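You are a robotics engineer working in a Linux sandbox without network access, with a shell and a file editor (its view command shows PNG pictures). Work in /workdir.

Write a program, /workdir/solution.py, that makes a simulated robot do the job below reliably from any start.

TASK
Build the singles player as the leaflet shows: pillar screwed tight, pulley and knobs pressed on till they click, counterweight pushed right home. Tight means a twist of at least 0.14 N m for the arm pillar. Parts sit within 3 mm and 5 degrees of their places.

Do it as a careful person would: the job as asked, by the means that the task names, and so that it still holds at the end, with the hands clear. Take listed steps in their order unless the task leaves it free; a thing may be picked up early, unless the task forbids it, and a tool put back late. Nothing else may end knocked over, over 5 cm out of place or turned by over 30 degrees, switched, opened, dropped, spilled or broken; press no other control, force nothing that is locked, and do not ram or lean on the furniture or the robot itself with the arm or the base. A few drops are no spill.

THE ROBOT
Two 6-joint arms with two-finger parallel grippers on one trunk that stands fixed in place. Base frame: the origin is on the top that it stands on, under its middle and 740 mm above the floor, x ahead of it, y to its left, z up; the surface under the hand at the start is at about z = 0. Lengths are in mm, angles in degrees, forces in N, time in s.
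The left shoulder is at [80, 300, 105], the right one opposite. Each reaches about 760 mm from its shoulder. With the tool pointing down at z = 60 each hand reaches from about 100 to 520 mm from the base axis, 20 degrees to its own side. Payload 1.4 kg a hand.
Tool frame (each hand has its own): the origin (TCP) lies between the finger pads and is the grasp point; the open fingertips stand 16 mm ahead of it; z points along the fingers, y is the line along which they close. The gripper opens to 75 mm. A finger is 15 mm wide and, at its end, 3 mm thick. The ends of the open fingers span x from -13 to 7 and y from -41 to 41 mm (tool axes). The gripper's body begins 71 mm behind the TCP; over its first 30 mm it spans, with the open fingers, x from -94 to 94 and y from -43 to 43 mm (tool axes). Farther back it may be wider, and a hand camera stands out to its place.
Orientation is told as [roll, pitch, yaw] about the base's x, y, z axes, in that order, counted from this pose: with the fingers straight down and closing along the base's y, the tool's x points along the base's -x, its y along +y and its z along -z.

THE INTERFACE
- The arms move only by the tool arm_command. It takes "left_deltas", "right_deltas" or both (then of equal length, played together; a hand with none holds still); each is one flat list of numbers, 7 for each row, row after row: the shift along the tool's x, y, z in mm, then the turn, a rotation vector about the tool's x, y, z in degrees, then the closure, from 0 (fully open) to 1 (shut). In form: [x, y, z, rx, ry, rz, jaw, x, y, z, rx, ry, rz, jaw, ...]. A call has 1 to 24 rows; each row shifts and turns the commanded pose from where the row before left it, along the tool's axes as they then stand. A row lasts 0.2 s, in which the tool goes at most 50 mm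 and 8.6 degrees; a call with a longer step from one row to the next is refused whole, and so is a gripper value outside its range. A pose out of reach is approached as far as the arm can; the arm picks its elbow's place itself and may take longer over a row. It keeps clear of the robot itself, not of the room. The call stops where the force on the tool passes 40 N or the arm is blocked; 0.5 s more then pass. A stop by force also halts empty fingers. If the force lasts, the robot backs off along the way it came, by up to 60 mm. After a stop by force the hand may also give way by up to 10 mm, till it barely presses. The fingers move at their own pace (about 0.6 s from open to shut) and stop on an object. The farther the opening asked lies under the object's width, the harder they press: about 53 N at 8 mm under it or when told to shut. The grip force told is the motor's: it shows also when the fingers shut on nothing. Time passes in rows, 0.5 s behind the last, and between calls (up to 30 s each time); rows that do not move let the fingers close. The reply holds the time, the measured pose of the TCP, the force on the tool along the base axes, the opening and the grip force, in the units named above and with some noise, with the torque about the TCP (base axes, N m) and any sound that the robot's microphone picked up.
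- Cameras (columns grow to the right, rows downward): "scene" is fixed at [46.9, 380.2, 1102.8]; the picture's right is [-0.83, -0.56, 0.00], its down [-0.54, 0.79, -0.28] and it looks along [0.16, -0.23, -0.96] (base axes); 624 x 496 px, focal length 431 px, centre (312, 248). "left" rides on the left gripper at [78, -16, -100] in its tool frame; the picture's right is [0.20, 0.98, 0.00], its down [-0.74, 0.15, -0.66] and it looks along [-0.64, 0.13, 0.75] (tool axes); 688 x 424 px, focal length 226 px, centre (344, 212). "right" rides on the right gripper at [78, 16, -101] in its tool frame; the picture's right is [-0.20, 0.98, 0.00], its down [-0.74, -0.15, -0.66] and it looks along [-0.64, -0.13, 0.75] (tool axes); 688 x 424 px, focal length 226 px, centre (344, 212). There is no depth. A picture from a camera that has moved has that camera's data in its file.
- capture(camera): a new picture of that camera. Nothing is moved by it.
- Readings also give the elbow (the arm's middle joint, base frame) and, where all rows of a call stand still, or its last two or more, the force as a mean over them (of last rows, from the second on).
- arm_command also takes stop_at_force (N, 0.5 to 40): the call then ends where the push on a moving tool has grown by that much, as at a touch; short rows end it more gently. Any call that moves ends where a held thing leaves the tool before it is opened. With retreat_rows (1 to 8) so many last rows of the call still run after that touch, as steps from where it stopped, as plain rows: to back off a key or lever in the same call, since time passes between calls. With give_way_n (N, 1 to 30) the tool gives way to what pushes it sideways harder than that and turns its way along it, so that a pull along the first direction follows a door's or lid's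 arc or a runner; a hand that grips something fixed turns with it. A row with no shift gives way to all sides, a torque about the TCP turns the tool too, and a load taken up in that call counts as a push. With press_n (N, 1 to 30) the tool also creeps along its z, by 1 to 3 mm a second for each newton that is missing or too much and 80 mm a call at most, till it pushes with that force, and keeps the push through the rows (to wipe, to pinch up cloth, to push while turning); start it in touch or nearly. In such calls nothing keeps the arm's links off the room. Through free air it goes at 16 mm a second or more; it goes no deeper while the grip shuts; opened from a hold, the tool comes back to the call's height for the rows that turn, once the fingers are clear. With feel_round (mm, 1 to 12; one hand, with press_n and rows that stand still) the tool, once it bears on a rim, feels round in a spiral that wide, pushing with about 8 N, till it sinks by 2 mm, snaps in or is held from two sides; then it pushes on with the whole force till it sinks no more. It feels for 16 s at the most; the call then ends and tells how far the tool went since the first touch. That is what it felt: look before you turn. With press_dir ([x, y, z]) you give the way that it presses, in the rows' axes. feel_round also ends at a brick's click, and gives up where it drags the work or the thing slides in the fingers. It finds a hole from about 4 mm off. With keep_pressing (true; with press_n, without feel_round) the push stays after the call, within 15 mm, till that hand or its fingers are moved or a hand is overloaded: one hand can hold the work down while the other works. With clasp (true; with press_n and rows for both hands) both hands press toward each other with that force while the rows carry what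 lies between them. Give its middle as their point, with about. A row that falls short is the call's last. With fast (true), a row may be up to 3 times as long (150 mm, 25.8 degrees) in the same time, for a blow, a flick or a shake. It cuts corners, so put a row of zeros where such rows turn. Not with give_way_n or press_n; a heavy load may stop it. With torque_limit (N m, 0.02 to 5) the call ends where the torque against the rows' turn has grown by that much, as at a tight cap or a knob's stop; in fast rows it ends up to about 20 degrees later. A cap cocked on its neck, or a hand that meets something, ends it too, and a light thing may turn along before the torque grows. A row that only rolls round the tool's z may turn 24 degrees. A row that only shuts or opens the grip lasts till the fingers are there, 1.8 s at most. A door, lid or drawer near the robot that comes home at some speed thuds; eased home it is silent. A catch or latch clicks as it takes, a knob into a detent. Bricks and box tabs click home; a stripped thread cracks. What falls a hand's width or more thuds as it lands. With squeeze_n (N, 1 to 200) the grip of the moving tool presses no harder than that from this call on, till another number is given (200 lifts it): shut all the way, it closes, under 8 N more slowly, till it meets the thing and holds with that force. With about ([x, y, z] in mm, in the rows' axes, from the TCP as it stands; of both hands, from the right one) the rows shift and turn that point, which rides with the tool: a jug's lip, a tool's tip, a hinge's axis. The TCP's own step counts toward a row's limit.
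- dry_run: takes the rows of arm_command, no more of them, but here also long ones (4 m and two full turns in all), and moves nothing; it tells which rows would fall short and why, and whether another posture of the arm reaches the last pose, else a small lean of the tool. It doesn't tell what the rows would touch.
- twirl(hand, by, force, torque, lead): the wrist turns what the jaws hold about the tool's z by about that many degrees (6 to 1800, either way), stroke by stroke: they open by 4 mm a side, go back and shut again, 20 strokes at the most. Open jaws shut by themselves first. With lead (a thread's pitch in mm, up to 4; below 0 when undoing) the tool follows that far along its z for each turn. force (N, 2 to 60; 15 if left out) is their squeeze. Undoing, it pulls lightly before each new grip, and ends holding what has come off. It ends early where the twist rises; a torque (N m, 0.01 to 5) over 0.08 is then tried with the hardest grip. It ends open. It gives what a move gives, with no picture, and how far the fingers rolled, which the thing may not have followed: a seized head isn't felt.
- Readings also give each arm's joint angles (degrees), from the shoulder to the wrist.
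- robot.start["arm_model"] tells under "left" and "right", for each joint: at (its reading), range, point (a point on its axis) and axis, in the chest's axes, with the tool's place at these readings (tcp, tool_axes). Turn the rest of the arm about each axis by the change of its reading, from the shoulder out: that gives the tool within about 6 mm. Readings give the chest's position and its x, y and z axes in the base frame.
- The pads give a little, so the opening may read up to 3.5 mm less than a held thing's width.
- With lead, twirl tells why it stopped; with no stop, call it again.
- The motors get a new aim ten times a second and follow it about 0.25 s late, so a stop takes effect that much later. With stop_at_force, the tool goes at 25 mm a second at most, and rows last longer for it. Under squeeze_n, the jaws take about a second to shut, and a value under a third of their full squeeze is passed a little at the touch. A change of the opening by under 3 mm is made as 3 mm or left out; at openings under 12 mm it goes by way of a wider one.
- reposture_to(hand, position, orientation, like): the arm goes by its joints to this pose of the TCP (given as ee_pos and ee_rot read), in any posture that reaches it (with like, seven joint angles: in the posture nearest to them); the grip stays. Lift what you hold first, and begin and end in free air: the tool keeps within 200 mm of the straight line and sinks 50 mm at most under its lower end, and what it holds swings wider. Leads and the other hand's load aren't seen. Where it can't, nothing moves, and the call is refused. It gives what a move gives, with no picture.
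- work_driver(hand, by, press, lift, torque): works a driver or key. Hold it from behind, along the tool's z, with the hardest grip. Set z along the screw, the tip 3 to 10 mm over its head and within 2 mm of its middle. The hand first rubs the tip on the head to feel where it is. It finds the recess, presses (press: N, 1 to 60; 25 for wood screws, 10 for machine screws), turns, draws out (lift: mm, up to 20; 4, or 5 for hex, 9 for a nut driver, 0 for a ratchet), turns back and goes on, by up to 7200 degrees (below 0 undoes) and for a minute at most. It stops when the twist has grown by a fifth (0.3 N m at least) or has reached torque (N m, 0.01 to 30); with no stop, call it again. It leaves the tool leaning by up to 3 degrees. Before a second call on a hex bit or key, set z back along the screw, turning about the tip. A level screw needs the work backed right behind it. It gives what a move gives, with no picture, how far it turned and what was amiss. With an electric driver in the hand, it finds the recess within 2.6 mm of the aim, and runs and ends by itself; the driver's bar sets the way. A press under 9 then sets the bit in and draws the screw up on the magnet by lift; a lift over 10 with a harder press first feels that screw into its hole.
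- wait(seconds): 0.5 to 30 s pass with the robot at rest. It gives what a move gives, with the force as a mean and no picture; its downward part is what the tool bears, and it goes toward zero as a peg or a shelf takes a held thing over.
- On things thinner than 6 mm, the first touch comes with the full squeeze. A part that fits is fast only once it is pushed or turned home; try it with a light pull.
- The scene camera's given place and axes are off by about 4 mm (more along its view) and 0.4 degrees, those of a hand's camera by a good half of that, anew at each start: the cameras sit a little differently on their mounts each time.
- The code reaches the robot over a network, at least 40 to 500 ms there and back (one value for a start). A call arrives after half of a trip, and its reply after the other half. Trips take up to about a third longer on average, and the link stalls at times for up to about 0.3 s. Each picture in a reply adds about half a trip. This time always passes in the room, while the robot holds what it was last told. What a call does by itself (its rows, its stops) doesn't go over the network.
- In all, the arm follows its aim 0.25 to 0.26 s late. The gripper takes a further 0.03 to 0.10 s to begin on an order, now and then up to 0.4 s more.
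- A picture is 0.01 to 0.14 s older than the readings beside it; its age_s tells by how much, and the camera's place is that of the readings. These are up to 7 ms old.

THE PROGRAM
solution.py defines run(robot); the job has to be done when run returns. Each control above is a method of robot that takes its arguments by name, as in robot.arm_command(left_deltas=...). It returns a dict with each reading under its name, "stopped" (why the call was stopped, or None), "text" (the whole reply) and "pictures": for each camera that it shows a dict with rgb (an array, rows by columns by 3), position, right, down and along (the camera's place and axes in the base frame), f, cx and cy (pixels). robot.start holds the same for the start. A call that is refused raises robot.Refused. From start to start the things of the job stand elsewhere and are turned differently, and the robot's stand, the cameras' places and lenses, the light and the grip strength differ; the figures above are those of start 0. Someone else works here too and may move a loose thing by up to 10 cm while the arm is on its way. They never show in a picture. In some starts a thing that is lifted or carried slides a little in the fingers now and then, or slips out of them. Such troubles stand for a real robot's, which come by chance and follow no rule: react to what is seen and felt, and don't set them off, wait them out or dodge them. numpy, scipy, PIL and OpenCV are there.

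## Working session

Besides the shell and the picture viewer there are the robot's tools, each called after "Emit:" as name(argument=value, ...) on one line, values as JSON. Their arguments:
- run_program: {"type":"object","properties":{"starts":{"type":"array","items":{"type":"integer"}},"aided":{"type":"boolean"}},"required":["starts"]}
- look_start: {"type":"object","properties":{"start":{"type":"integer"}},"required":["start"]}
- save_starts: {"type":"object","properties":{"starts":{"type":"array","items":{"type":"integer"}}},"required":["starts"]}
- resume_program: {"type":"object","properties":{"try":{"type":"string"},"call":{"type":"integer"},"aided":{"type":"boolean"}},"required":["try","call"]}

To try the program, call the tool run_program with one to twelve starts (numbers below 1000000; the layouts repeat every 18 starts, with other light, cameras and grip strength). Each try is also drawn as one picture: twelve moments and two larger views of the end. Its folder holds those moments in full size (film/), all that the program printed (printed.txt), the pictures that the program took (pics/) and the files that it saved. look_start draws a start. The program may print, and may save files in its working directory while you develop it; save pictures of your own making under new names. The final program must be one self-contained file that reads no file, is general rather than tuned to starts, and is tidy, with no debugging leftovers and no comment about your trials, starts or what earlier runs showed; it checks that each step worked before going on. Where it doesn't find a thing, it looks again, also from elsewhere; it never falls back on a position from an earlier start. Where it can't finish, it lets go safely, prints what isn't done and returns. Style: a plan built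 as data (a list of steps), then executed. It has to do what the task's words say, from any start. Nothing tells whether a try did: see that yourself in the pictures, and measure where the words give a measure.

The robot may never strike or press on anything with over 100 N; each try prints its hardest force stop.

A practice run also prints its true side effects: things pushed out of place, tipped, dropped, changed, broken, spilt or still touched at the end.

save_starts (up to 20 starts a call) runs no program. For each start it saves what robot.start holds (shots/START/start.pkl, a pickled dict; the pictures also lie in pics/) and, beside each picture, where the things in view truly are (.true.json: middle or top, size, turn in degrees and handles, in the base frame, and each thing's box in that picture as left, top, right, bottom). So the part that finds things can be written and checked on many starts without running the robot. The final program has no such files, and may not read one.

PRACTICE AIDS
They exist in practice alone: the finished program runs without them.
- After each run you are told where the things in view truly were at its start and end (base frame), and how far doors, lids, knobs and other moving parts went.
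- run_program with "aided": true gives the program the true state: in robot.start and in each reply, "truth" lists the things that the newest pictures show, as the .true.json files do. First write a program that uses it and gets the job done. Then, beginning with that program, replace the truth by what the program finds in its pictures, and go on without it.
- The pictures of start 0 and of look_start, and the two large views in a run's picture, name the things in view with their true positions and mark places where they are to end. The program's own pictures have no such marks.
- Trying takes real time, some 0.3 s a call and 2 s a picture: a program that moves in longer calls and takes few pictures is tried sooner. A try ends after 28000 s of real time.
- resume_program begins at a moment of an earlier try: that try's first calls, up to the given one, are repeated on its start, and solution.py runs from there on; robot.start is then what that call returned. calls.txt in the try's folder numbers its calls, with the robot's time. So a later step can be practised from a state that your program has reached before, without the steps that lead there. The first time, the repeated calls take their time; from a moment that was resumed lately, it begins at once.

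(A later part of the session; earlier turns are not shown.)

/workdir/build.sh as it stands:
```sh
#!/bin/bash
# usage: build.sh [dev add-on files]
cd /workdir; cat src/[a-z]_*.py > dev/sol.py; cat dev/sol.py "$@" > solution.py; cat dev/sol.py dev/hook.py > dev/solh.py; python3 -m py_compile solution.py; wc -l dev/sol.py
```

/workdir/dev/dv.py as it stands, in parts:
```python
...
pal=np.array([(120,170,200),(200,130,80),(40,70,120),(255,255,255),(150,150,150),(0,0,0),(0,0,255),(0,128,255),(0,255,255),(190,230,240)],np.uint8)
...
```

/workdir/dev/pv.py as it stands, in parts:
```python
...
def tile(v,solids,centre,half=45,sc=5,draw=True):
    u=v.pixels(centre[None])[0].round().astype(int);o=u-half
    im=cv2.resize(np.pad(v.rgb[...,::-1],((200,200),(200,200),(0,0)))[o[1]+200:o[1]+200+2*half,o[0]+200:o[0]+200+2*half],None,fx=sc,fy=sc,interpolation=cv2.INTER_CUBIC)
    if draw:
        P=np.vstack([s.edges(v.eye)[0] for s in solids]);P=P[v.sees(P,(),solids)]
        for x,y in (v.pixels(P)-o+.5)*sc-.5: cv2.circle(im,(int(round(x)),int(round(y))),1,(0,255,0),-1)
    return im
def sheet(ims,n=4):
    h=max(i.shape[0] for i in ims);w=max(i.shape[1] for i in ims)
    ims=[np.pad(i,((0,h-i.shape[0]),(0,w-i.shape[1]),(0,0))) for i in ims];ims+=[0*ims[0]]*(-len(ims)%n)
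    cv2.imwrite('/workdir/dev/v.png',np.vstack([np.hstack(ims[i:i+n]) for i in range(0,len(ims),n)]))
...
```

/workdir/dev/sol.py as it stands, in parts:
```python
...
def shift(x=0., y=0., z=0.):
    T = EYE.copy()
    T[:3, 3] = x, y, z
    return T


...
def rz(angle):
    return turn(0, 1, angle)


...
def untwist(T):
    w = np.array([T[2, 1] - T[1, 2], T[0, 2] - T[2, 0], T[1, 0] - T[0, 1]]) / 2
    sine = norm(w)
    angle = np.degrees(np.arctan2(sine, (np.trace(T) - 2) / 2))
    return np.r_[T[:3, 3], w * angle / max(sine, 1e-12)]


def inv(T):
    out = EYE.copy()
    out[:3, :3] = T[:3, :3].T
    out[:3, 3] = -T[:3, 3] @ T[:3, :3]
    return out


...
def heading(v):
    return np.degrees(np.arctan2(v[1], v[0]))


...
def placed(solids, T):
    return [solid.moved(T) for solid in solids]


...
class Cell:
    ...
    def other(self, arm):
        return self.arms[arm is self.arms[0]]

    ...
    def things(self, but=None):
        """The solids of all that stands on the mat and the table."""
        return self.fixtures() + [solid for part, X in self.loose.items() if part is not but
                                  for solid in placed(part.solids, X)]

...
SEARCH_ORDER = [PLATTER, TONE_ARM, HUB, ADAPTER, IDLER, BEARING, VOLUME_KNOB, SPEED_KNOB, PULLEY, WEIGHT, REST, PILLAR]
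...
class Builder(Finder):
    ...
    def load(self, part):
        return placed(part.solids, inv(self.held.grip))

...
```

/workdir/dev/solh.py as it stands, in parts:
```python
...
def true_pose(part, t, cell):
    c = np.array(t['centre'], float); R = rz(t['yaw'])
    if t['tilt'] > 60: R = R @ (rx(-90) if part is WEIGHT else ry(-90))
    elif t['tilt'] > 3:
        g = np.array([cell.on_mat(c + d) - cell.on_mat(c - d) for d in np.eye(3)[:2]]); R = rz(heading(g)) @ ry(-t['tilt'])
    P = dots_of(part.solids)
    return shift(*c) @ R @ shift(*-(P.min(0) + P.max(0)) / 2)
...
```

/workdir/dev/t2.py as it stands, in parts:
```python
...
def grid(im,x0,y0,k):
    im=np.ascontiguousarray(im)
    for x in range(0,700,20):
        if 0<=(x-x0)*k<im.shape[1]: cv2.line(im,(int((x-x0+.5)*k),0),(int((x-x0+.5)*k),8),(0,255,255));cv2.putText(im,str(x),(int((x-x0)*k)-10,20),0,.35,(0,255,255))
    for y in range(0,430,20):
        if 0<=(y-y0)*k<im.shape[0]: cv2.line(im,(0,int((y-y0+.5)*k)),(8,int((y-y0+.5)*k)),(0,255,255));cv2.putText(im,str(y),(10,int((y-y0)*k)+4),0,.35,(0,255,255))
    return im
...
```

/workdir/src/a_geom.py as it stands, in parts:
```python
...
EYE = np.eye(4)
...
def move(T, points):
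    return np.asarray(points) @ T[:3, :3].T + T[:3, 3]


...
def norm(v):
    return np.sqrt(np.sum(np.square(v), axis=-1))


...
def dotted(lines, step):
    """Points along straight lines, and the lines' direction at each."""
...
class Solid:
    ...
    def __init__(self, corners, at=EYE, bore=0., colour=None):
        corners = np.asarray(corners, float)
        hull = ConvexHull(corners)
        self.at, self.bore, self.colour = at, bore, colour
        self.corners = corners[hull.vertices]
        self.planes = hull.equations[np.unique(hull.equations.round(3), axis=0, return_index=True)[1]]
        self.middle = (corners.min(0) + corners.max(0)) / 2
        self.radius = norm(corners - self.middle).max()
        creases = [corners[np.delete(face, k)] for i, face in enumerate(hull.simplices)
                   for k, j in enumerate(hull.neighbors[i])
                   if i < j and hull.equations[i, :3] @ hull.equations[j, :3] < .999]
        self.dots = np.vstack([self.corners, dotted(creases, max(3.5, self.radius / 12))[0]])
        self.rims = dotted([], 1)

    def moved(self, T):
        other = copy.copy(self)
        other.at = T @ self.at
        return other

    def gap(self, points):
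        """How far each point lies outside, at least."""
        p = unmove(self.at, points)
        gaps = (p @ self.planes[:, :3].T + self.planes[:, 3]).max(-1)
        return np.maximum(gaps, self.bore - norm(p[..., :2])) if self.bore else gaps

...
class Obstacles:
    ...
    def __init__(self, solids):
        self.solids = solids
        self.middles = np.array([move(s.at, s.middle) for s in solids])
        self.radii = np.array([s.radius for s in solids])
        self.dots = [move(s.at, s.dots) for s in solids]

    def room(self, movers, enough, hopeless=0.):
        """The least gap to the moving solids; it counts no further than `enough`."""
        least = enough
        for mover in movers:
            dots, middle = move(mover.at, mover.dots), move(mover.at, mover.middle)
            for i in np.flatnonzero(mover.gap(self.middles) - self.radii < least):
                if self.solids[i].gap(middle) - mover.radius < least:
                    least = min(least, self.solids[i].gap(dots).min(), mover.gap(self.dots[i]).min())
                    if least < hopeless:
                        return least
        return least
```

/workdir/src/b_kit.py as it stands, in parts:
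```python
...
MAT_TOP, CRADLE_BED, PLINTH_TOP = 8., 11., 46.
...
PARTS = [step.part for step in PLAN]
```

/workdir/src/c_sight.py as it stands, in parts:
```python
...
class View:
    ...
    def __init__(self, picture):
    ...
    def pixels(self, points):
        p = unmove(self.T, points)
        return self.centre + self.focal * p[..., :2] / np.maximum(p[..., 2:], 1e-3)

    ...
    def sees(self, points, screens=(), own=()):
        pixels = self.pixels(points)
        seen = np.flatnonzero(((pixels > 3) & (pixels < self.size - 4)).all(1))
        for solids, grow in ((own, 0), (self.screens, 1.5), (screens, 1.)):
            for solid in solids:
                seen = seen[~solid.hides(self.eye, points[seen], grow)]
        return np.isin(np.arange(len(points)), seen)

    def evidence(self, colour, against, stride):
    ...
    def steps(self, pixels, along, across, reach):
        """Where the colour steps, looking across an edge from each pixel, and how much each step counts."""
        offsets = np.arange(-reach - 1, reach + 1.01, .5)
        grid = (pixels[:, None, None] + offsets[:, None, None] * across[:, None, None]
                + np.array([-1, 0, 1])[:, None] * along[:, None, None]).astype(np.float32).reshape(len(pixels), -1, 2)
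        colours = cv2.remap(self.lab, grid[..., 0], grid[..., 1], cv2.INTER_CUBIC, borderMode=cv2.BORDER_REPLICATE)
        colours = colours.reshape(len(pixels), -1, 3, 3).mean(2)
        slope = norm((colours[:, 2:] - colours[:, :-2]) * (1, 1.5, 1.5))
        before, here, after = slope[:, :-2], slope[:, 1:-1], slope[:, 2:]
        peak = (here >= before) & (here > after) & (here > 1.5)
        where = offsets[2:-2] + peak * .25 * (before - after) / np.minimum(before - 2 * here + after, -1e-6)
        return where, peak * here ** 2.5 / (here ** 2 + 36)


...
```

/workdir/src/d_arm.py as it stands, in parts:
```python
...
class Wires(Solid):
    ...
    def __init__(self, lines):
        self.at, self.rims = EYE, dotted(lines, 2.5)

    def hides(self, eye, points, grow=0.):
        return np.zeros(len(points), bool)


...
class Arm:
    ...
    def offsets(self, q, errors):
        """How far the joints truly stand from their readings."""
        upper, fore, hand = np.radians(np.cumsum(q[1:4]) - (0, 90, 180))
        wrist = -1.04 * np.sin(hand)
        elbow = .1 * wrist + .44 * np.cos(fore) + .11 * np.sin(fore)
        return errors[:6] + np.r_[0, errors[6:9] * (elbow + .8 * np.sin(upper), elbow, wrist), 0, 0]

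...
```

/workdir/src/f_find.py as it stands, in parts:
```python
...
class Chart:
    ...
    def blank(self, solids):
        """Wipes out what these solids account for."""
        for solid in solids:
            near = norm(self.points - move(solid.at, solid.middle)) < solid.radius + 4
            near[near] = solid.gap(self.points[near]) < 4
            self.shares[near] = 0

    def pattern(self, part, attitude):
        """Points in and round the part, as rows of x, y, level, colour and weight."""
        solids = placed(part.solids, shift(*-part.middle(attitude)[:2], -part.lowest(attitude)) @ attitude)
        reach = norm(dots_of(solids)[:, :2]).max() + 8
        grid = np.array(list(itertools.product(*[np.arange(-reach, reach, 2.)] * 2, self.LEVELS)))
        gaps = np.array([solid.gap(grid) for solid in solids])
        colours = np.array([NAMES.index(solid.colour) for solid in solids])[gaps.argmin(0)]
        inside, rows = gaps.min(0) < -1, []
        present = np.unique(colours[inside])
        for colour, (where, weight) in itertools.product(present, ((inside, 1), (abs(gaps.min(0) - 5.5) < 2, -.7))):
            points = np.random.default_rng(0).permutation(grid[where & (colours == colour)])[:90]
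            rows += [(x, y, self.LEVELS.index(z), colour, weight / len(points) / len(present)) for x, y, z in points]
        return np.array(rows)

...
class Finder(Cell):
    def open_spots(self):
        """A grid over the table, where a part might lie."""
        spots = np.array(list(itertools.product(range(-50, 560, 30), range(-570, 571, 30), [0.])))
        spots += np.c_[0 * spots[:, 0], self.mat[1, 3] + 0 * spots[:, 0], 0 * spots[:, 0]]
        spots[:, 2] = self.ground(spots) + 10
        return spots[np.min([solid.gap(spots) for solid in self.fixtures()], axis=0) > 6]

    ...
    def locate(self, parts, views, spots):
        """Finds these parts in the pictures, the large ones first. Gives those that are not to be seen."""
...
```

```bash
cd /workdir && cat dev/dt.py dev/dv.py dev/pv.py dev/x5.py dev/s9.py; ls runs | tr '\n' ' '; df -h . | tail -1; nproc
```

```text
from dv import *
def judge(part,X,t,c):
    P=dots_of(part.solids);m=move(X,(P.min(0)+P.max(0))/2);tilt=angle_between(X[:3,2],UP)
    if part.two_faced: tilt=min(tilt,180-tilt)
    e=norm(m-t['centre']);dy=0
    if part.folds: dy=(heading(X[:,0])-t['yaw']+180/part.folds)%(360/part.folds)-180/part.folds
    return e,tilt-t['tilt'],dy
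if __name__=='__main__':
  for run in sys.argv[1:]:
    c,T=load(run);t=time.time();R={}
    c.note=lambda w,p,results: R.__setitem__(p,results)
    miss=c.locate(PARTS,c.views,c.open_spots());o=[]
    for p in SEARCH_ORDER:
        r=R[p]
        if not r: o.append(p.name.split()[-1]+' NONE');continue
        e,dt,dy=judge(p,r[0][2],T[p.name],c);other=next((x for x in r if norm(p.middle(x[2])-p.middle(r[0][2]))>14),(0,0))
        bad=e>6 or abs(dt)>8 or abs(dy)>4 or p in miss
        o.append(f"{p.name.split()[-1][:4]} {r[0][1]*100:.0f}/{r[0][3]*100:.0f}"+(f'({other[1]*100:.0f})' if other[1] else '')+(f' !e{e:.0f} t{dt:.0f} y{dy:.0f}!' if bad else ''))
    print(run[-2:],*o,round(time.time()-t))
from pv import *
import time,json,glob
def load(run):
    c,get,out,d=views_of(run);c.__class__=Finder
    last=min(d['cks']);c.views=[get(n) for n in out if n<=last];T=d['cks'][last]['truth']
    return c,T
pal=np.array([(120,170,200),(200,130,80),(40,70,120),(255,255,255),(150,150,150),(0,0,0),(0,0,255),(0,128,255),(0,255,255),(190,230,240)],np.uint8)
if __name__=='__main__':
  ims=[]
  for run in sys.argv[1:]:
    c,T=load(run);t=time.time()
    x,y=np.mgrid[-60:570:2.5,-700:700:2.5];P=np.c_[x.ravel(),y.ravel(),0*x.ravel()];P[:,2]=4+8*(c.on_mat(P)>0)
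    votes=np.zeros((len(P),len(NAMES)));scr=placed(PLINTH[:1],c.plinth)+placed(LEAFLET,c.leaflet)+STAND
    for v in c.views:
        near=np.flatnonzero(norm(P-v.eye)<600);near=near[v.sees(P[near],scr)];u=v.pixels(P[near]).round().astype(int)
        votes[near,v.names[u[:,1],u[:,0]]]+=(300/norm(P[near]-v.eye))**2
    print(time.time()-t)
    im=(votes@pal/(votes.sum(1,keepdims=True)+1e-9)).reshape(*x.shape,3).astype(np.uint8);im[votes.sum(1).reshape(x.shape)==0]=(0,100,0)
    ims.append(cv2.resize(im[::-1,::-1],None,fx=1.4,fy=1.4))
  sheet(ims,2)
import sys;sys.path.insert(0,'/workdir/dev')
from solh import *
def views_of(folder):
    """{call: view with the calibrated pose}, truth after each call"""
    f='/workdir/runs/'+folder;R=Replay(f,_pk_load(f)['n0']);d=_pk_load(f)
    class F: start=__import__('pickle').load(open('/workdir/shots/0/start.pkl','rb'));Refused=Exception
    spy=Spy(F);c=spy.restore(f,min(d['cks']),Cell);T=dict(spy.truth);out={}
    for i,(n,k,r,p) in enumerate(d['log']):
        for t in r.get('truth') or []: T[t['name']]=t
        if 't' in r:
            for a in c.arms: a.take(r)
        if n=='capture' and k['camera']!='scene':
            arm=c.arms[k['camera']=='right'];out[i+1+d['n0']]=(arm,arm.q,arm.width,R.files[i],p[k['camera']],dict(T),c.other(arm).q)
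    def get(n):
        arm,q,w,file,p,T,q2=out[n];v=View(dict(p,rgb=cv2.imread(file)[...,::-1].copy()));v.arm,v.q,v.width,v.truth=arm,q,w,T;v.beside=sum(c.other(arm).body(q2),[]);arm.aim_view(v);return v
    return c,get,out,d
def _pk_load(f): return __import__('pickle').load(open(f+'/data.pkl','rb'))
def tile(v,solids,centre,half=45,sc=5,draw=True):
    u=v.pixels(centre[None])[0].round().astype(int);o=u-half
    im=cv2.resize(np.pad(v.rgb[...,::-1],((200,200),(200,200),(0,0)))[o[1]+200:o[1]+200+2*half,o[0]+200:o[0]+200+2*half],None,fx=sc,fy=sc,interpolation=cv2.INTER_CUBIC)
    if draw:
        P=np.vstack([s.edges(v.eye)[0] for s in solids]);P=P[v.sees(P,(),solids)]
        for x,y in (v.pixels(P)-o+.5)*sc-.5: cv2.circle(im,(int(round(x)),int(round(y))),1,(0,255,0),-1)
    return im
def sheet(ims,n=4):
    h=max(i.shape[0] for i in ims);w=max(i.shape[1] for i in ims)
    ims=[np.pad(i,((0,h-i.shape[0]),(0,w-i.shape[1]),(0,0))) for i in ims];ims+=[0*ims[0]]*(-len(ims)%n)
    cv2.imwrite('/workdir/dev/v.png',np.vstack([np.hstack(ims[i:i+n]) for i in range(0,len(ims),n)]))
def seat_of(v,c,part):
    f=fit([v],PLINTH,c.plinth,(5,5,4,1,1,1.5));return f.pose@PLAN[PARTS.index(part)].seat
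def run(robot):
    spy = Spy(robot)
    try:
        c = Finder(spy); c.get_bearings(); c.calibrate()
        print('t', spy.last['t'], 'cpu', _time.process_time())
        vs = c.survey(c.open_spots(), c.views)
        print(len(vs), 'views; lack>0.5:', (c.lack > .5).sum(), '>1:', c.open_spots()[c.lack > 1][:, :2].astype(int).tolist())
        for a in c.arms: c.park(a)
        c.overview()
        c.adjust([seen for view in c.views for seen in c.sightings(view, False)])
        T = spy.truth; p = T['walnut plinth']; G = c.plinth @ inv(shift(*p['centre'][:2], PLINTH_TOP) @ rz(p['yaw']))
        print('gauge', untwist(inv(c.plinth) @ G @ c.plinth), *[a.errors.round(1) for a in c.arms], sep='\n')
        spy.checkpoint(c)
    finally: spy.save()
from s6 import *
def world(s):
    c=Cell(Fake(s));T=truth(s);true_fix(c,T)
    for p in PARTS:
        if p.name in T:
            X=true_pose(p,T[p.name],c);c.loose[p]=X if 3<T[p.name]['tilt']<60 or p is WEIGHT else c.laid(p,X,p.middle(X))
    return c
def lean(h): T=h.tool;return int(round(np.degrees(np.arcsin(T[2,0]))))
if __name__=='__main__':
  for s in map(int,sys.argv[1:]):
    c=world(s);out=[];t=time.time()
    for st in PLAN:
        o=st.part.name.split()[-1][:5]+':'
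        if st.part in c.loose:
          for n in range(4):
            try: a,b,fin=Planner(c,st).next_carry(c.loose[st.part])
            except Trouble as e: o+='!!'+str(e);break
            o+=f'{a.arm.name[0].upper()}{lean(a)}/{lean(b)}'+('' if fin else f'@{b.pose[0,3]:.0f},{b.pose[1,3]:.0f}>')
            if fin:break
            X=b.pose;c.loose[st.part]=c.laid(st.part,levelled(X,0) if X[2,2]>.9 else X,st.part.middle(X))
          del c.loose[st.part]
        c.built.append(st);out.append(o)
    print(s,*out,round(time.time()-t))
002_start1 003_start0 004_start0 005_start0 006_start0 007_start16 008_start0 008_start2 008_start6 009_start6 010_start1 010_start2 011_start1 011_start2 012_start1 012_start2 013_start2 014_start1 014_start2 015_start18 015_start19 015_start20 015_start21 015_start22 015_start23 015_start24 015_start25 015_start26 016_start18 016_start20 016_start23 016_start25 /dev/vda        252G  2.2G   80G   3% /
2
```

View /workdir/start0/pics/000_scene.png

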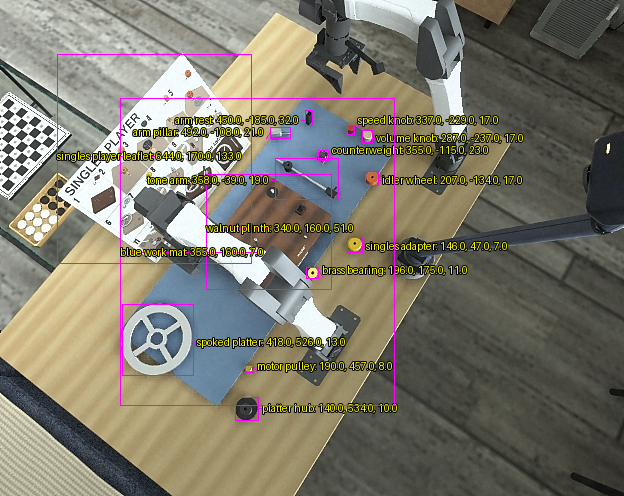

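```bash
cd /workdir && python3 - <<'E'
import re
s=open('src/f_find.py').read()
s=s.replace("""        present = np.unique(colours[inside])
        for colour, (where, weight) in itertools.product(present, ((inside, 1), (abs(gaps.min(0) - 5.5) < 2, -.7))):
            points = np.random.default_rng(0).permutation(grid[where & (colours == colour)])[:90]
""","""        present = np.unique(colours)
        for colour, (where, weight) in itertools.product(present, ((inside, 1), (abs(gaps.min(0) - 5.5) < 2, -.7))):
            points = np.random.default_rng(0).permutation(grid[where & (colours == colour)])[:70]
""")
s=s.replace("[:6000]","[:2500]")
open('src/f_find.py','w').write(s)
E
./build.sh; cat > dev/prof.py <<'E'
from dt import *
import cProfile,pstats
c,T=load(sys.argv[1]);c.note=lambda *a,**k:0
cProfile.run('c.locate(PARTS,c.views,c.open_spots())','/tmp/p')
pstats.Stats('/tmp/p').sort_stats('cumtime').print_stats(22)
E
python3 dev/prof.py 015_start19 | tail -28 | cut -c1-130
```

```text
1653 dev/sol.py
   Ordered by: cumulative time
   List reduced from 220 to 22 due to restriction <22>

   ncalls  tottime  percall  cumtime  percall filename:lineno(function)
        1    0.000    0.000   34.663   34.663 {built-in method builtins.exec}
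        1    0.000    0.000   34.662   34.662 <string>:1(<module>)
        1    0.015    0.015   34.659   34.659 /workdir/dev/solh.py:1249(locate)
      204    0.015    0.000   20.106    0.099 /workdir/dev/solh.py:1234(settled)
      204    0.818    0.004   20.022    0.098 /workdir/dev/solh.py:481(fit)
     4200    2.016    0.000   14.435    0.003 /workdir/dev/solh.py:441(sees)
   203876    4.230    0.000   11.508    0.000 /workdir/dev/solh.py:150(hides)
       12    5.965    0.497    7.878    0.657 /workdir/dev/solh.py:1165(guesses)
     2856    2.305    0.001    7.606    0.003 /workdir/dev/solh.py:459(steps)
   319762    6.650    0.000    6.650    0.000 {method 'reduce' of 'numpy.ufunc' objects}
   261943    1.019    0.000    4.678    0.000 /workdir/dev/solh.py:85(norm)
        1    0.191    0.191    4.300    4.300 /workdir/dev/solh.py:1128(__init__)
     3060    0.009    0.000    2.385    0.001 {method 'mean' of 'numpy.ndarray' objects}
     2856    2.265    0.001    2.265    0.001 {remap}
   432378    1.990    0.000    1.990    0.000 /workdir/dev/solh.py:81(unmove)
    10752    0.013    0.000    1.280    0.000 /workdir/dev/solh.py:492(<genexpr>)
     7896    0.069    0.000    1.262    0.000 /workdir/dev/solh.py:173(edges)
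```

```bash
cd /workdir && python3 - <<'E'
s=open('src/a_geom.py').read()
s=s.replace("return np.sqrt(np.sum(np.square(v), axis=-1))","return np.sqrt(np.einsum('...i,...i', v, v))")
s=s.replace("""        self.radius = norm(corners - self.middle).max()
""","""        self.centre, self.radius = move(at, self.middle), norm(corners - self.middle).max()
""")
s=s.replace("""        other.at = T @ self.at
""","""        other.at, other.centre = T @ self.at, move(T, self.centre)
""")
s=s.replace("""        self.middles = np.array([move(s.at, s.middle) for s in solids])
""","""        self.centres = np.array([s.centre for s in solids])
""")
s=s.replace("""            dots, middle = move(mover.at, mover.dots), move(mover.at, mover.middle)
            for i in np.flatnonzero(mover.gap(self.middles) - self.radii < least):
                if self.solids[i].gap(middle) - mover.radius < least:""","""            dots = move(mover.at, mover.dots)
            for i in np.flatnonzero(mover.gap(self.centres) - self.radii < least):
                if self.solids[i].gap(mover.centre) - mover.radius < least:""")
open('src/a_geom.py','w').write(s)
s=open('src/c_sight.py').read()
s=s.replace("""        for solids, grow in ((own, 0), (self.screens, 1.5), (screens, 1.)):
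            for solid in solids:
                seen = seen[~solid.hides(self.eye, points[seen], grow)]
        return np.isin(np.arange(len(points)), seen)
""","""        for solids, grow in ((own, 0), ([*self.screens, *screens], 1.3)):
            for solid in self.in_line(solids, points[seen]):
                seen = seen[~solid.hides(self.eye, points[seen], grow)]
        return np.bincount(seen, minlength=len(points)) > 0

    def in_line(self, solids, points):
        \"\"\"Those solids that may lie between the eye and the points.\"\"\"
        if not len(solids) or not len(points):
            return []
        to = np.array([solid.centre for solid in solids]) - self.eye
        middle = points.mean(0)
        ray = middle - self.eye
        share = np.clip(to @ ray / (ray @ ray), 0, 1)
        near = norm(to - share[:, None] * ray) < norm(points - middle).max() + 2 + np.array([s.radius for s in solids])
        return itertools.compress(solids, near)
""")
s=s.replace("""        grid = (pixels[:, None, None] + offsets[:, None, None] * across[:, None, None]
                + np.array([-1, 0, 1])[:, None] * along[:, None, None]).astype(np.float32).reshape(len(pixels), -1, 2)
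        colours = cv2.remap(self.lab, grid[..., 0], grid[..., 1], cv2.INTER_CUBIC, borderMode=cv2.BORDER_REPLICATE)
        colours = colours.reshape(len(pixels), -1, 3, 3).mean(2)
""","""        grid = pixels[:, None] + offsets[:, None] * across[:, None]
        colours = sum(cv2.remap(self.lab, np.float32(grid + side * along[:, None]), None, cv2.INTER_CUBIC,
                                borderMode=cv2.BORDER_REPLICATE) for side in (-1, 0, 1)) / 3
""")
open('src/c_sight.py','w').write(s)
s=open('src/d_arm.py').read()
s=s.replace("""        self.at, self.rims = EYE, dotted(lines, 2.5)
""","""        super().__init__(np.vstack(lines))
        self.rims = dotted(lines, 2.5)
""")
open('src/d_arm.py','w').write(s)
s=open('src/f_find.py').read()
s=s.replace("norm(self.points - move(solid.at, solid.middle))","norm(self.points - solid.centre)")
open('src/f_find.py','w').write(s)
E
./build.sh; python3 dev/prof.py 015_start19 | tail -28 | cut -c1-130 | head -16; (python3 dev/dt.py 015_start18 015_start19 015_start21 015_start22 > /tmp/a & python3 dev/dt.py 015_start23 015_start24 015_start25 015_start26 > /tmp/b; wait; cat /tmp/a /tmp/b)
```

```text
1664 dev/sol.py
   Ordered by: cumulative time
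   List reduced from 215 to 22 due to restriction <22>

   ncalls  tottime  percall  cumtime  percall filename:lineno(function)
        1    0.000    0.000   22.783   22.783 {built-in method builtins.exec}
        1    0.001    0.001   22.783   22.783 <string>:1(<module>)
        1    0.014    0.014   22.780   22.780 /workdir/dev/solh.py:1260(locate)
      204    0.018    0.000   10.855    0.053 /workdir/dev/solh.py:1245(settled)
      204    0.777    0.004   10.745    0.053 /workdir/dev/solh.py:491(fit)
       12    5.980    0.498    7.898    0.658 /workdir/dev/solh.py:1176(guesses)
     4200    1.014    0.000    6.261    0.001 /workdir/dev/solh.py:441(sees)
     2856    1.163    0.000    4.266    0.001 /workdir/dev/solh.py:470(steps)
    18319    1.811    0.000    4.147    0.000 /workdir/dev/solh.py:150(hides)
        1    0.219    0.219    3.267    3.267 /workdir/dev/solh.py:1139(__init__)
     2856    0.083    0.000    2.859    0.001 {built-in method builtins.sum}
    11424    0.622    0.000    2.776    0.000 /workdir/dev/solh.py:474(<genexpr>)
18 plat 71/56(32) arm 77/58(47) hub 70/87(30) adap 77/83(53) whee 84/84(38) bear 74/70(46) knob 87/45(23) knob 89/85 pull 84/76 coun 75/83(56) rest 78/71(35) pill 58/62(54) !e116 t0 y0! 32
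19 plat 86/42(47) arm 86/55(55) hub 81/77(53) adap 86/82(69) whee 79/84(42) bear 87/73(48) knob 32/62(32) !e309 t0 y0! knob 90/78 pull 90/75 coun 80/84(68) rest 66/73(63) !e328 t90 y-66! pill 83/72(71) 32
21 plat 49/49(42) !e4 t0 y8! arm 80/59(54) hub 70/85(38) adap 86/88(56) whee 88/84(44) bear 70/79(56) knob 80/45(63) knob 74/83 !e1 t90 y0! pull 75/89 coun 76/85(52) rest 79/77(51) pill 51/70(48) !e292 t-0 y0! 31
22 plat 79/62(40) arm 76/57(51) hub 74/82(50) adap 82/86(57) whee 73/83(40) bear 84/88 knob 84/50(56) !e406 t90 y0! knob 89/83 pull 83/78 coun 71/82(54) rest 69/72(47) !e1 t0 y5! pill 66/76(61) !e137 t-0 y0! 32
23 plat 77/45(32) arm 80/59(49) hub 75/89(45) adap 83/88(59) whee 84/80(42) bear 87/78 knob 87/58(69) knob 71/86 !e3 t90 y0! pull 89/76 coun 80/64(62) rest 69/78(47) !e3 t0 y-83! pill 72/73(64) !e537 t0 y0! 31
24 plat 72/61(25) arm 78/59(49) hub 68/80(32) adap 77/72(55) whee 85/85(37) bear 79/86 knob 84/73(70) knob 71/85(50) !e4 t90 y0! pull 84/77 coun 79/85(56) rest 78/75(62) pill 75/75(64) 32
25 plat 81/54 arm 70/61(53) hub 74/85(42) adap 82/55(63) whee 81/79(44) bear 82/81(54) knob 64/73(28) !e1 t90 y0! knob 70/82(49) !e3 t90 y0! pull 85/84 coun 72/83(52) rest 78/77(32) pill 61/72(52) !e384 t0 y0! 33
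26 plat 82/56(37) arm 83/56(62) hub 80/86(45) adap 84/83(56) whee 86/86(60) bear 85/85 knob 76/48(60) !e673 t90 y0! knob 89/89 pull 89/75 coun 77/85(67) rest 83/72(59) pill 79/71(65) !e6 t0 y0! 33
```

```bash
cd /workdir && cat > dev/du.py <<'E'
from dt import *
ims=[]
for arg in sys.argv[1:]:
    run,name=arg.split(':');c,T=load('015_start'+run);R={}
    part=next(p for p in PARTS if name in p.name)
    for p in SEARCH_ORDER[:SEARCH_ORDER.index(part)]:
        X=true_pose(p,T[p.name],c);t=T['walnut plinth'];G=c.plinth@inv(shift(*t['centre'][:2],PLINTH_TOP)@rz(t['yaw']));c.loose[p]=G@X
    c.note=lambda w,p,results: R.__setitem__(p,results)
    c.locate([part],c.views,c.open_spots())
    print(arg,T[part.name]['centre'],T[part.name]['yaw'],[(round(r[1],2),round(r[3],2),part.middle(r[2]).round().tolist(),round(heading(r[2][:2,2]))) for r in R[part][:6]])
    m=move(G,T[part.name]['centre']);vs=sorted([v for v in c.views if v.sees(m[None],c.things())[0]],key=lambda v:norm(v.eye-m))[:2]
    for v in vs:
        ims.append(tile(v,[],m,30,4,False));w=copy.copy(v);w.rgb=pal[v.names][...,::-1];ims.append(tile(w,[],m,30,4,False))
    X=R[part][0][2];m=part.middle(X);vs=sorted([v for v in c.views if v.sees(m[None],c.things(part))[0]],key=lambda v:norm(v.eye-m))[:1]
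    for v in vs:
        ims.append(tile(v,placed(part.solids,X),m,30,4));w=copy.copy(v);w.rgb=pal[v.names][...,::-1];ims.append(tile(w,[],m,30,4,False))
sheet(ims,6)
E
python3 dev/du.py 18:pillar 21:pillar 22:pillar 19:volume 22:volume 19:rest
```

```text
18:pillar [492.0, -108.0, 21.0] 32.0 [(np.float64(0.58), np.float64(0.62), [562.0, -24.0, 12.0], 109), (np.float64(0.54), np.float64(0.65), [562.0, 32.0, 9.0], -88), (np.float64(0.53), np.float64(0.65), [553.0, 31.0, 38.0], -98), (np.float64(0.52), np.float64(0.64), [559.0, 3.0, 13.0], 103), (np.float64(0.52), np.float64(0.64), [565.0, 79.0, 11.0], 117), (np.float64(0.5), np.float64(0.62), [558.0, 360.0, 8.0], -140)]
21:pillar [447.0, -153.0, 21.0] 72.0 [(np.float64(0.51), np.float64(0.7), [494.0, 147.0, 11.0], -91), (np.float64(0.51), np.float64(0.68), [485.0, 163.0, 43.0], -123), (np.float64(0.48), np.float64(0.7), [490.0, 123.0, 40.0], -170), (np.float64(0.48), np.float64(0.7), [496.0, 138.0, 18.0], -144), (np.float64(0.46), np.float64(0.7), [498.0, 122.0, 11.0], 114), (np.float64(0.45), np.float64(0.69), [491.0, 66.0, 40.0], 177)]
22:pillar [489.0, -135.0, 21.0] 57.0 [(np.float64(0.66), np.float64(0.76), [551.0, -24.0, 9.0], 98), (np.float64(0.61), np.float64(0.74), [545.0, 60.0, 38.0], 22), (np.float64(0.57), np.float64(0.75), [547.0, 43.0, 37.0], -10), (np.float64(0.56), np.float64(0.74), [555.0, 78.0, 9.0], 111), (np.float64(0.56), np.float64(0.73), [552.0, 277.0, 33.0], 45), (np.float64(0.51), np.float64(0.73), [547.0, 76.0, 36.0], 46)]
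19:volume [338.0, -107.0, 17.0] 48.0 [(np.float64(0.32), np.float64(0.62), [564.0, -318.0, 8.0], -139), (np.float64(0.32), np.float64(0.58), [589.0, -317.0, 9.0], -88), (np.float64(0.3), np.float64(0.62), [560.0, -317.0, 9.0], 171), (np.float64(0.28), np.float64(0.58), [577.0, -312.0, 11.0], -179), (np.float64(0.27), np.float64(0.58), [581.0, -317.0, 10.0], 29), (np.float64(0.24), np.float64(0.62), [554.0, -312.0, 11.0], 0)]
22:volume [323.0, -162.0, 17.0] -177.0 [(np.float64(0.84), np.float64(0.5), [-27.0, 43.0, 14.0], 88), (np.float64(0.56), np.float64(0.73), [323.0, -162.0, 16.0], -112), (np.float64(0.56), np.float64(0.73), [322.0, -160.0, 17.0], -43), (np.float64(0.56), np.float64(0.73), [323.0, -161.0, 17.0], 175), (np.float64(0.53), np.float64(0.73), [321.0, -161.0, 16.0], 5), (np.float64(0.58), np.float64(0.5), [-33.0, 44.0, 14.0], -134)]
19:rest [450.0, -85.0, 32.0] -90.0 [(np.float64(0.66), np.float64(0.73), [504.0, 243.0, 16.0], -90), (np.float64(0.63), np.float64(0.76), [503.0, 265.0, 28.0], -176), (np.float64(0.62), np.float64(0.73), [503.0, 243.0, 28.0], -175), (np.float64(0.53), np.float64(0.72), [502.0, 289.0, 14.0], -88), (np.float64(0.51), np.float64(0.76), [504.0, 257.0, 16.0], 92), (np.float64(0.5), np.float64(0.76), [503.0, 271.0, 16.0], -89)]
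```

View /workdir/dev/v.png

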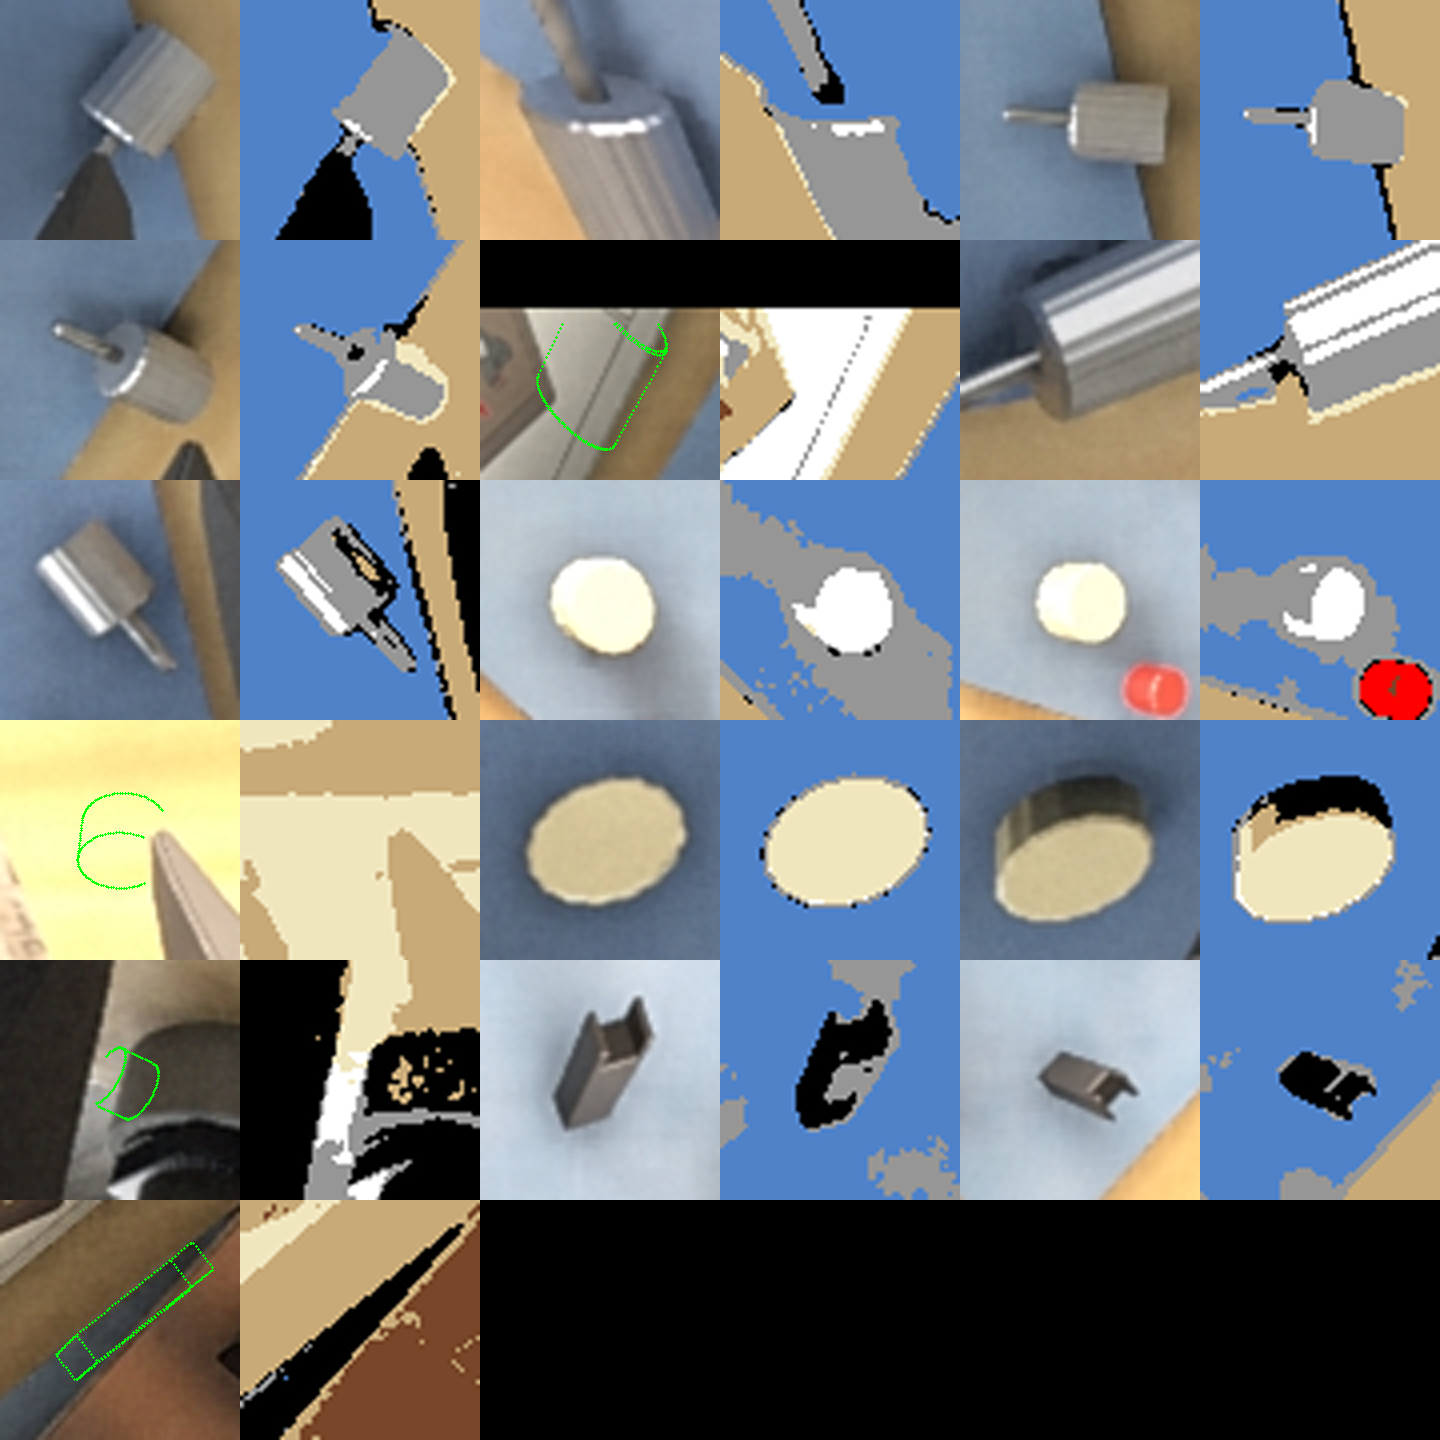

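```bash
cd /workdir && cat > dev/dl.py <<'E'
from dv import *
for run in sys.argv[1:]:
    c,T=load(run);t=T['walnut plinth'];G=c.plinth@inv(shift(*t['centre'][:2],PLINTH_TOP)@rz(t['yaw']))
    t=T['singles player leaflet'];L=G@shift(*t['centre'][:2])@rz(t['yaw']+90)@shift(-96)
    m=T['blue work mat'];M=G@shift(*m['centre'][:2],8)@rz(m['yaw'])
    print(run,untwist(inv(L)@c.leaflet)[[0,1,5]],'rel mat',untwist(inv(M)@L)[[0,1,5]],m['yaw'],'mat err',untwist(inv(M)@c.mat)[[0,1,5]],t['size'])
E
python3 dev/dl.py 015_start{18,19,21,22,23,24,25,26} 016_start{18,20,23,25}
```

```text
015_start18 [ 3.17 -3.01  0.12] rel mat [-10. 193.  90.] -90.0 mat err [ 0.67 -0.93 90.01] [420.0, 193.0, 265.0]
015_start19 [ 9.12  3.35 -0.05] rel mat [-17. 188.  90.] -90.0 mat err [ 0.17 -0.33 90.29] [420.0, 193.0, 265.0]
015_start21 [ 3.48  3.4  -0.22] rel mat [ 14.68 181.01  91.  ] -90.0 mat err [ 0.94 -1.02 90.17] [420.0, 193.0, 265.0]
015_start22 [ 5.34 -0.5  -0.42] rel mat [-10.68 186.01  89.  ] -90.0 mat err [ 0.5  -0.61 89.8 ] [420.0, 193.0, 265.0]
015_start23 [ 4.04 -0.32 -0.39] rel mat [-38.32 186.01  91.  ] -90.0 mat err [-0.2  -0.6  90.09] [420.0, 193.0, 265.0]
015_start24 [ 1.1  -1.    0.08] rel mat [ 19.32 178.01  89.  ] -90.0 mat err [ 0.92 -0.59 89.99] [420.0, 193.0, 265.0]
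015_start25 [ 2.5  -2.56 -0.33] rel mat [ 51. 175.  90.] -90.0 mat err [-0.41 -0.8  89.95] [420.0, 193.0, 265.0]
015_start26 [ 1.34  2.15 -1.2 ] rel mat [ -2.32 192.01  91.  ] -90.0 mat err [-0.86 -0.39 89.88] [420.0, 193.0, 265.0]
016_start18 [ 2.38 -1.02  0.35] rel mat [-10. 193.  90.] -90.0 mat err [ 0.19 -1.06 90.04] [420.0, 193.0, 265.0]
016_start20 [ 4.41 -1.66  0.32] rel mat [-19.35 183.06  88.  ] -90.0 mat err [-0.54 -1.07 89.91] [420.0, 193.0, 265.0]
016_start23 [ 3.04  3.06 -0.58] rel mat [-38.32 186.01  91.  ] -90.0 mat err [ 0.43 -0.48 90.07] [420.0, 193.0, 265.0]
016_start25 [ 1.73 -2.94  0.39] rel mat [ 51. 175.  90.] -90.0 mat err [ 0.17 -0.54 90.04] [420.0, 193.0, 265.0]
```

```bash
cd /workdir && cat > dev/dn.py <<'E'
from dv import *
ims=[]
for run in sys.argv[1:]:
    c,T=load('015_start'+run)
    for v in c.views[3::7][:4]:
        ims+=[cv2.resize(v.rgb[...,::-1],None,fx=.6,fy=.6,interpolation=cv2.INTER_AREA),cv2.resize(pal[v.names],None,fx=.6,fy=.6,interpolation=cv2.INTER_AREA)]
sheet(ims,4)
E
python3 dev/dn.py 19 22
```

```text
(no output)
```

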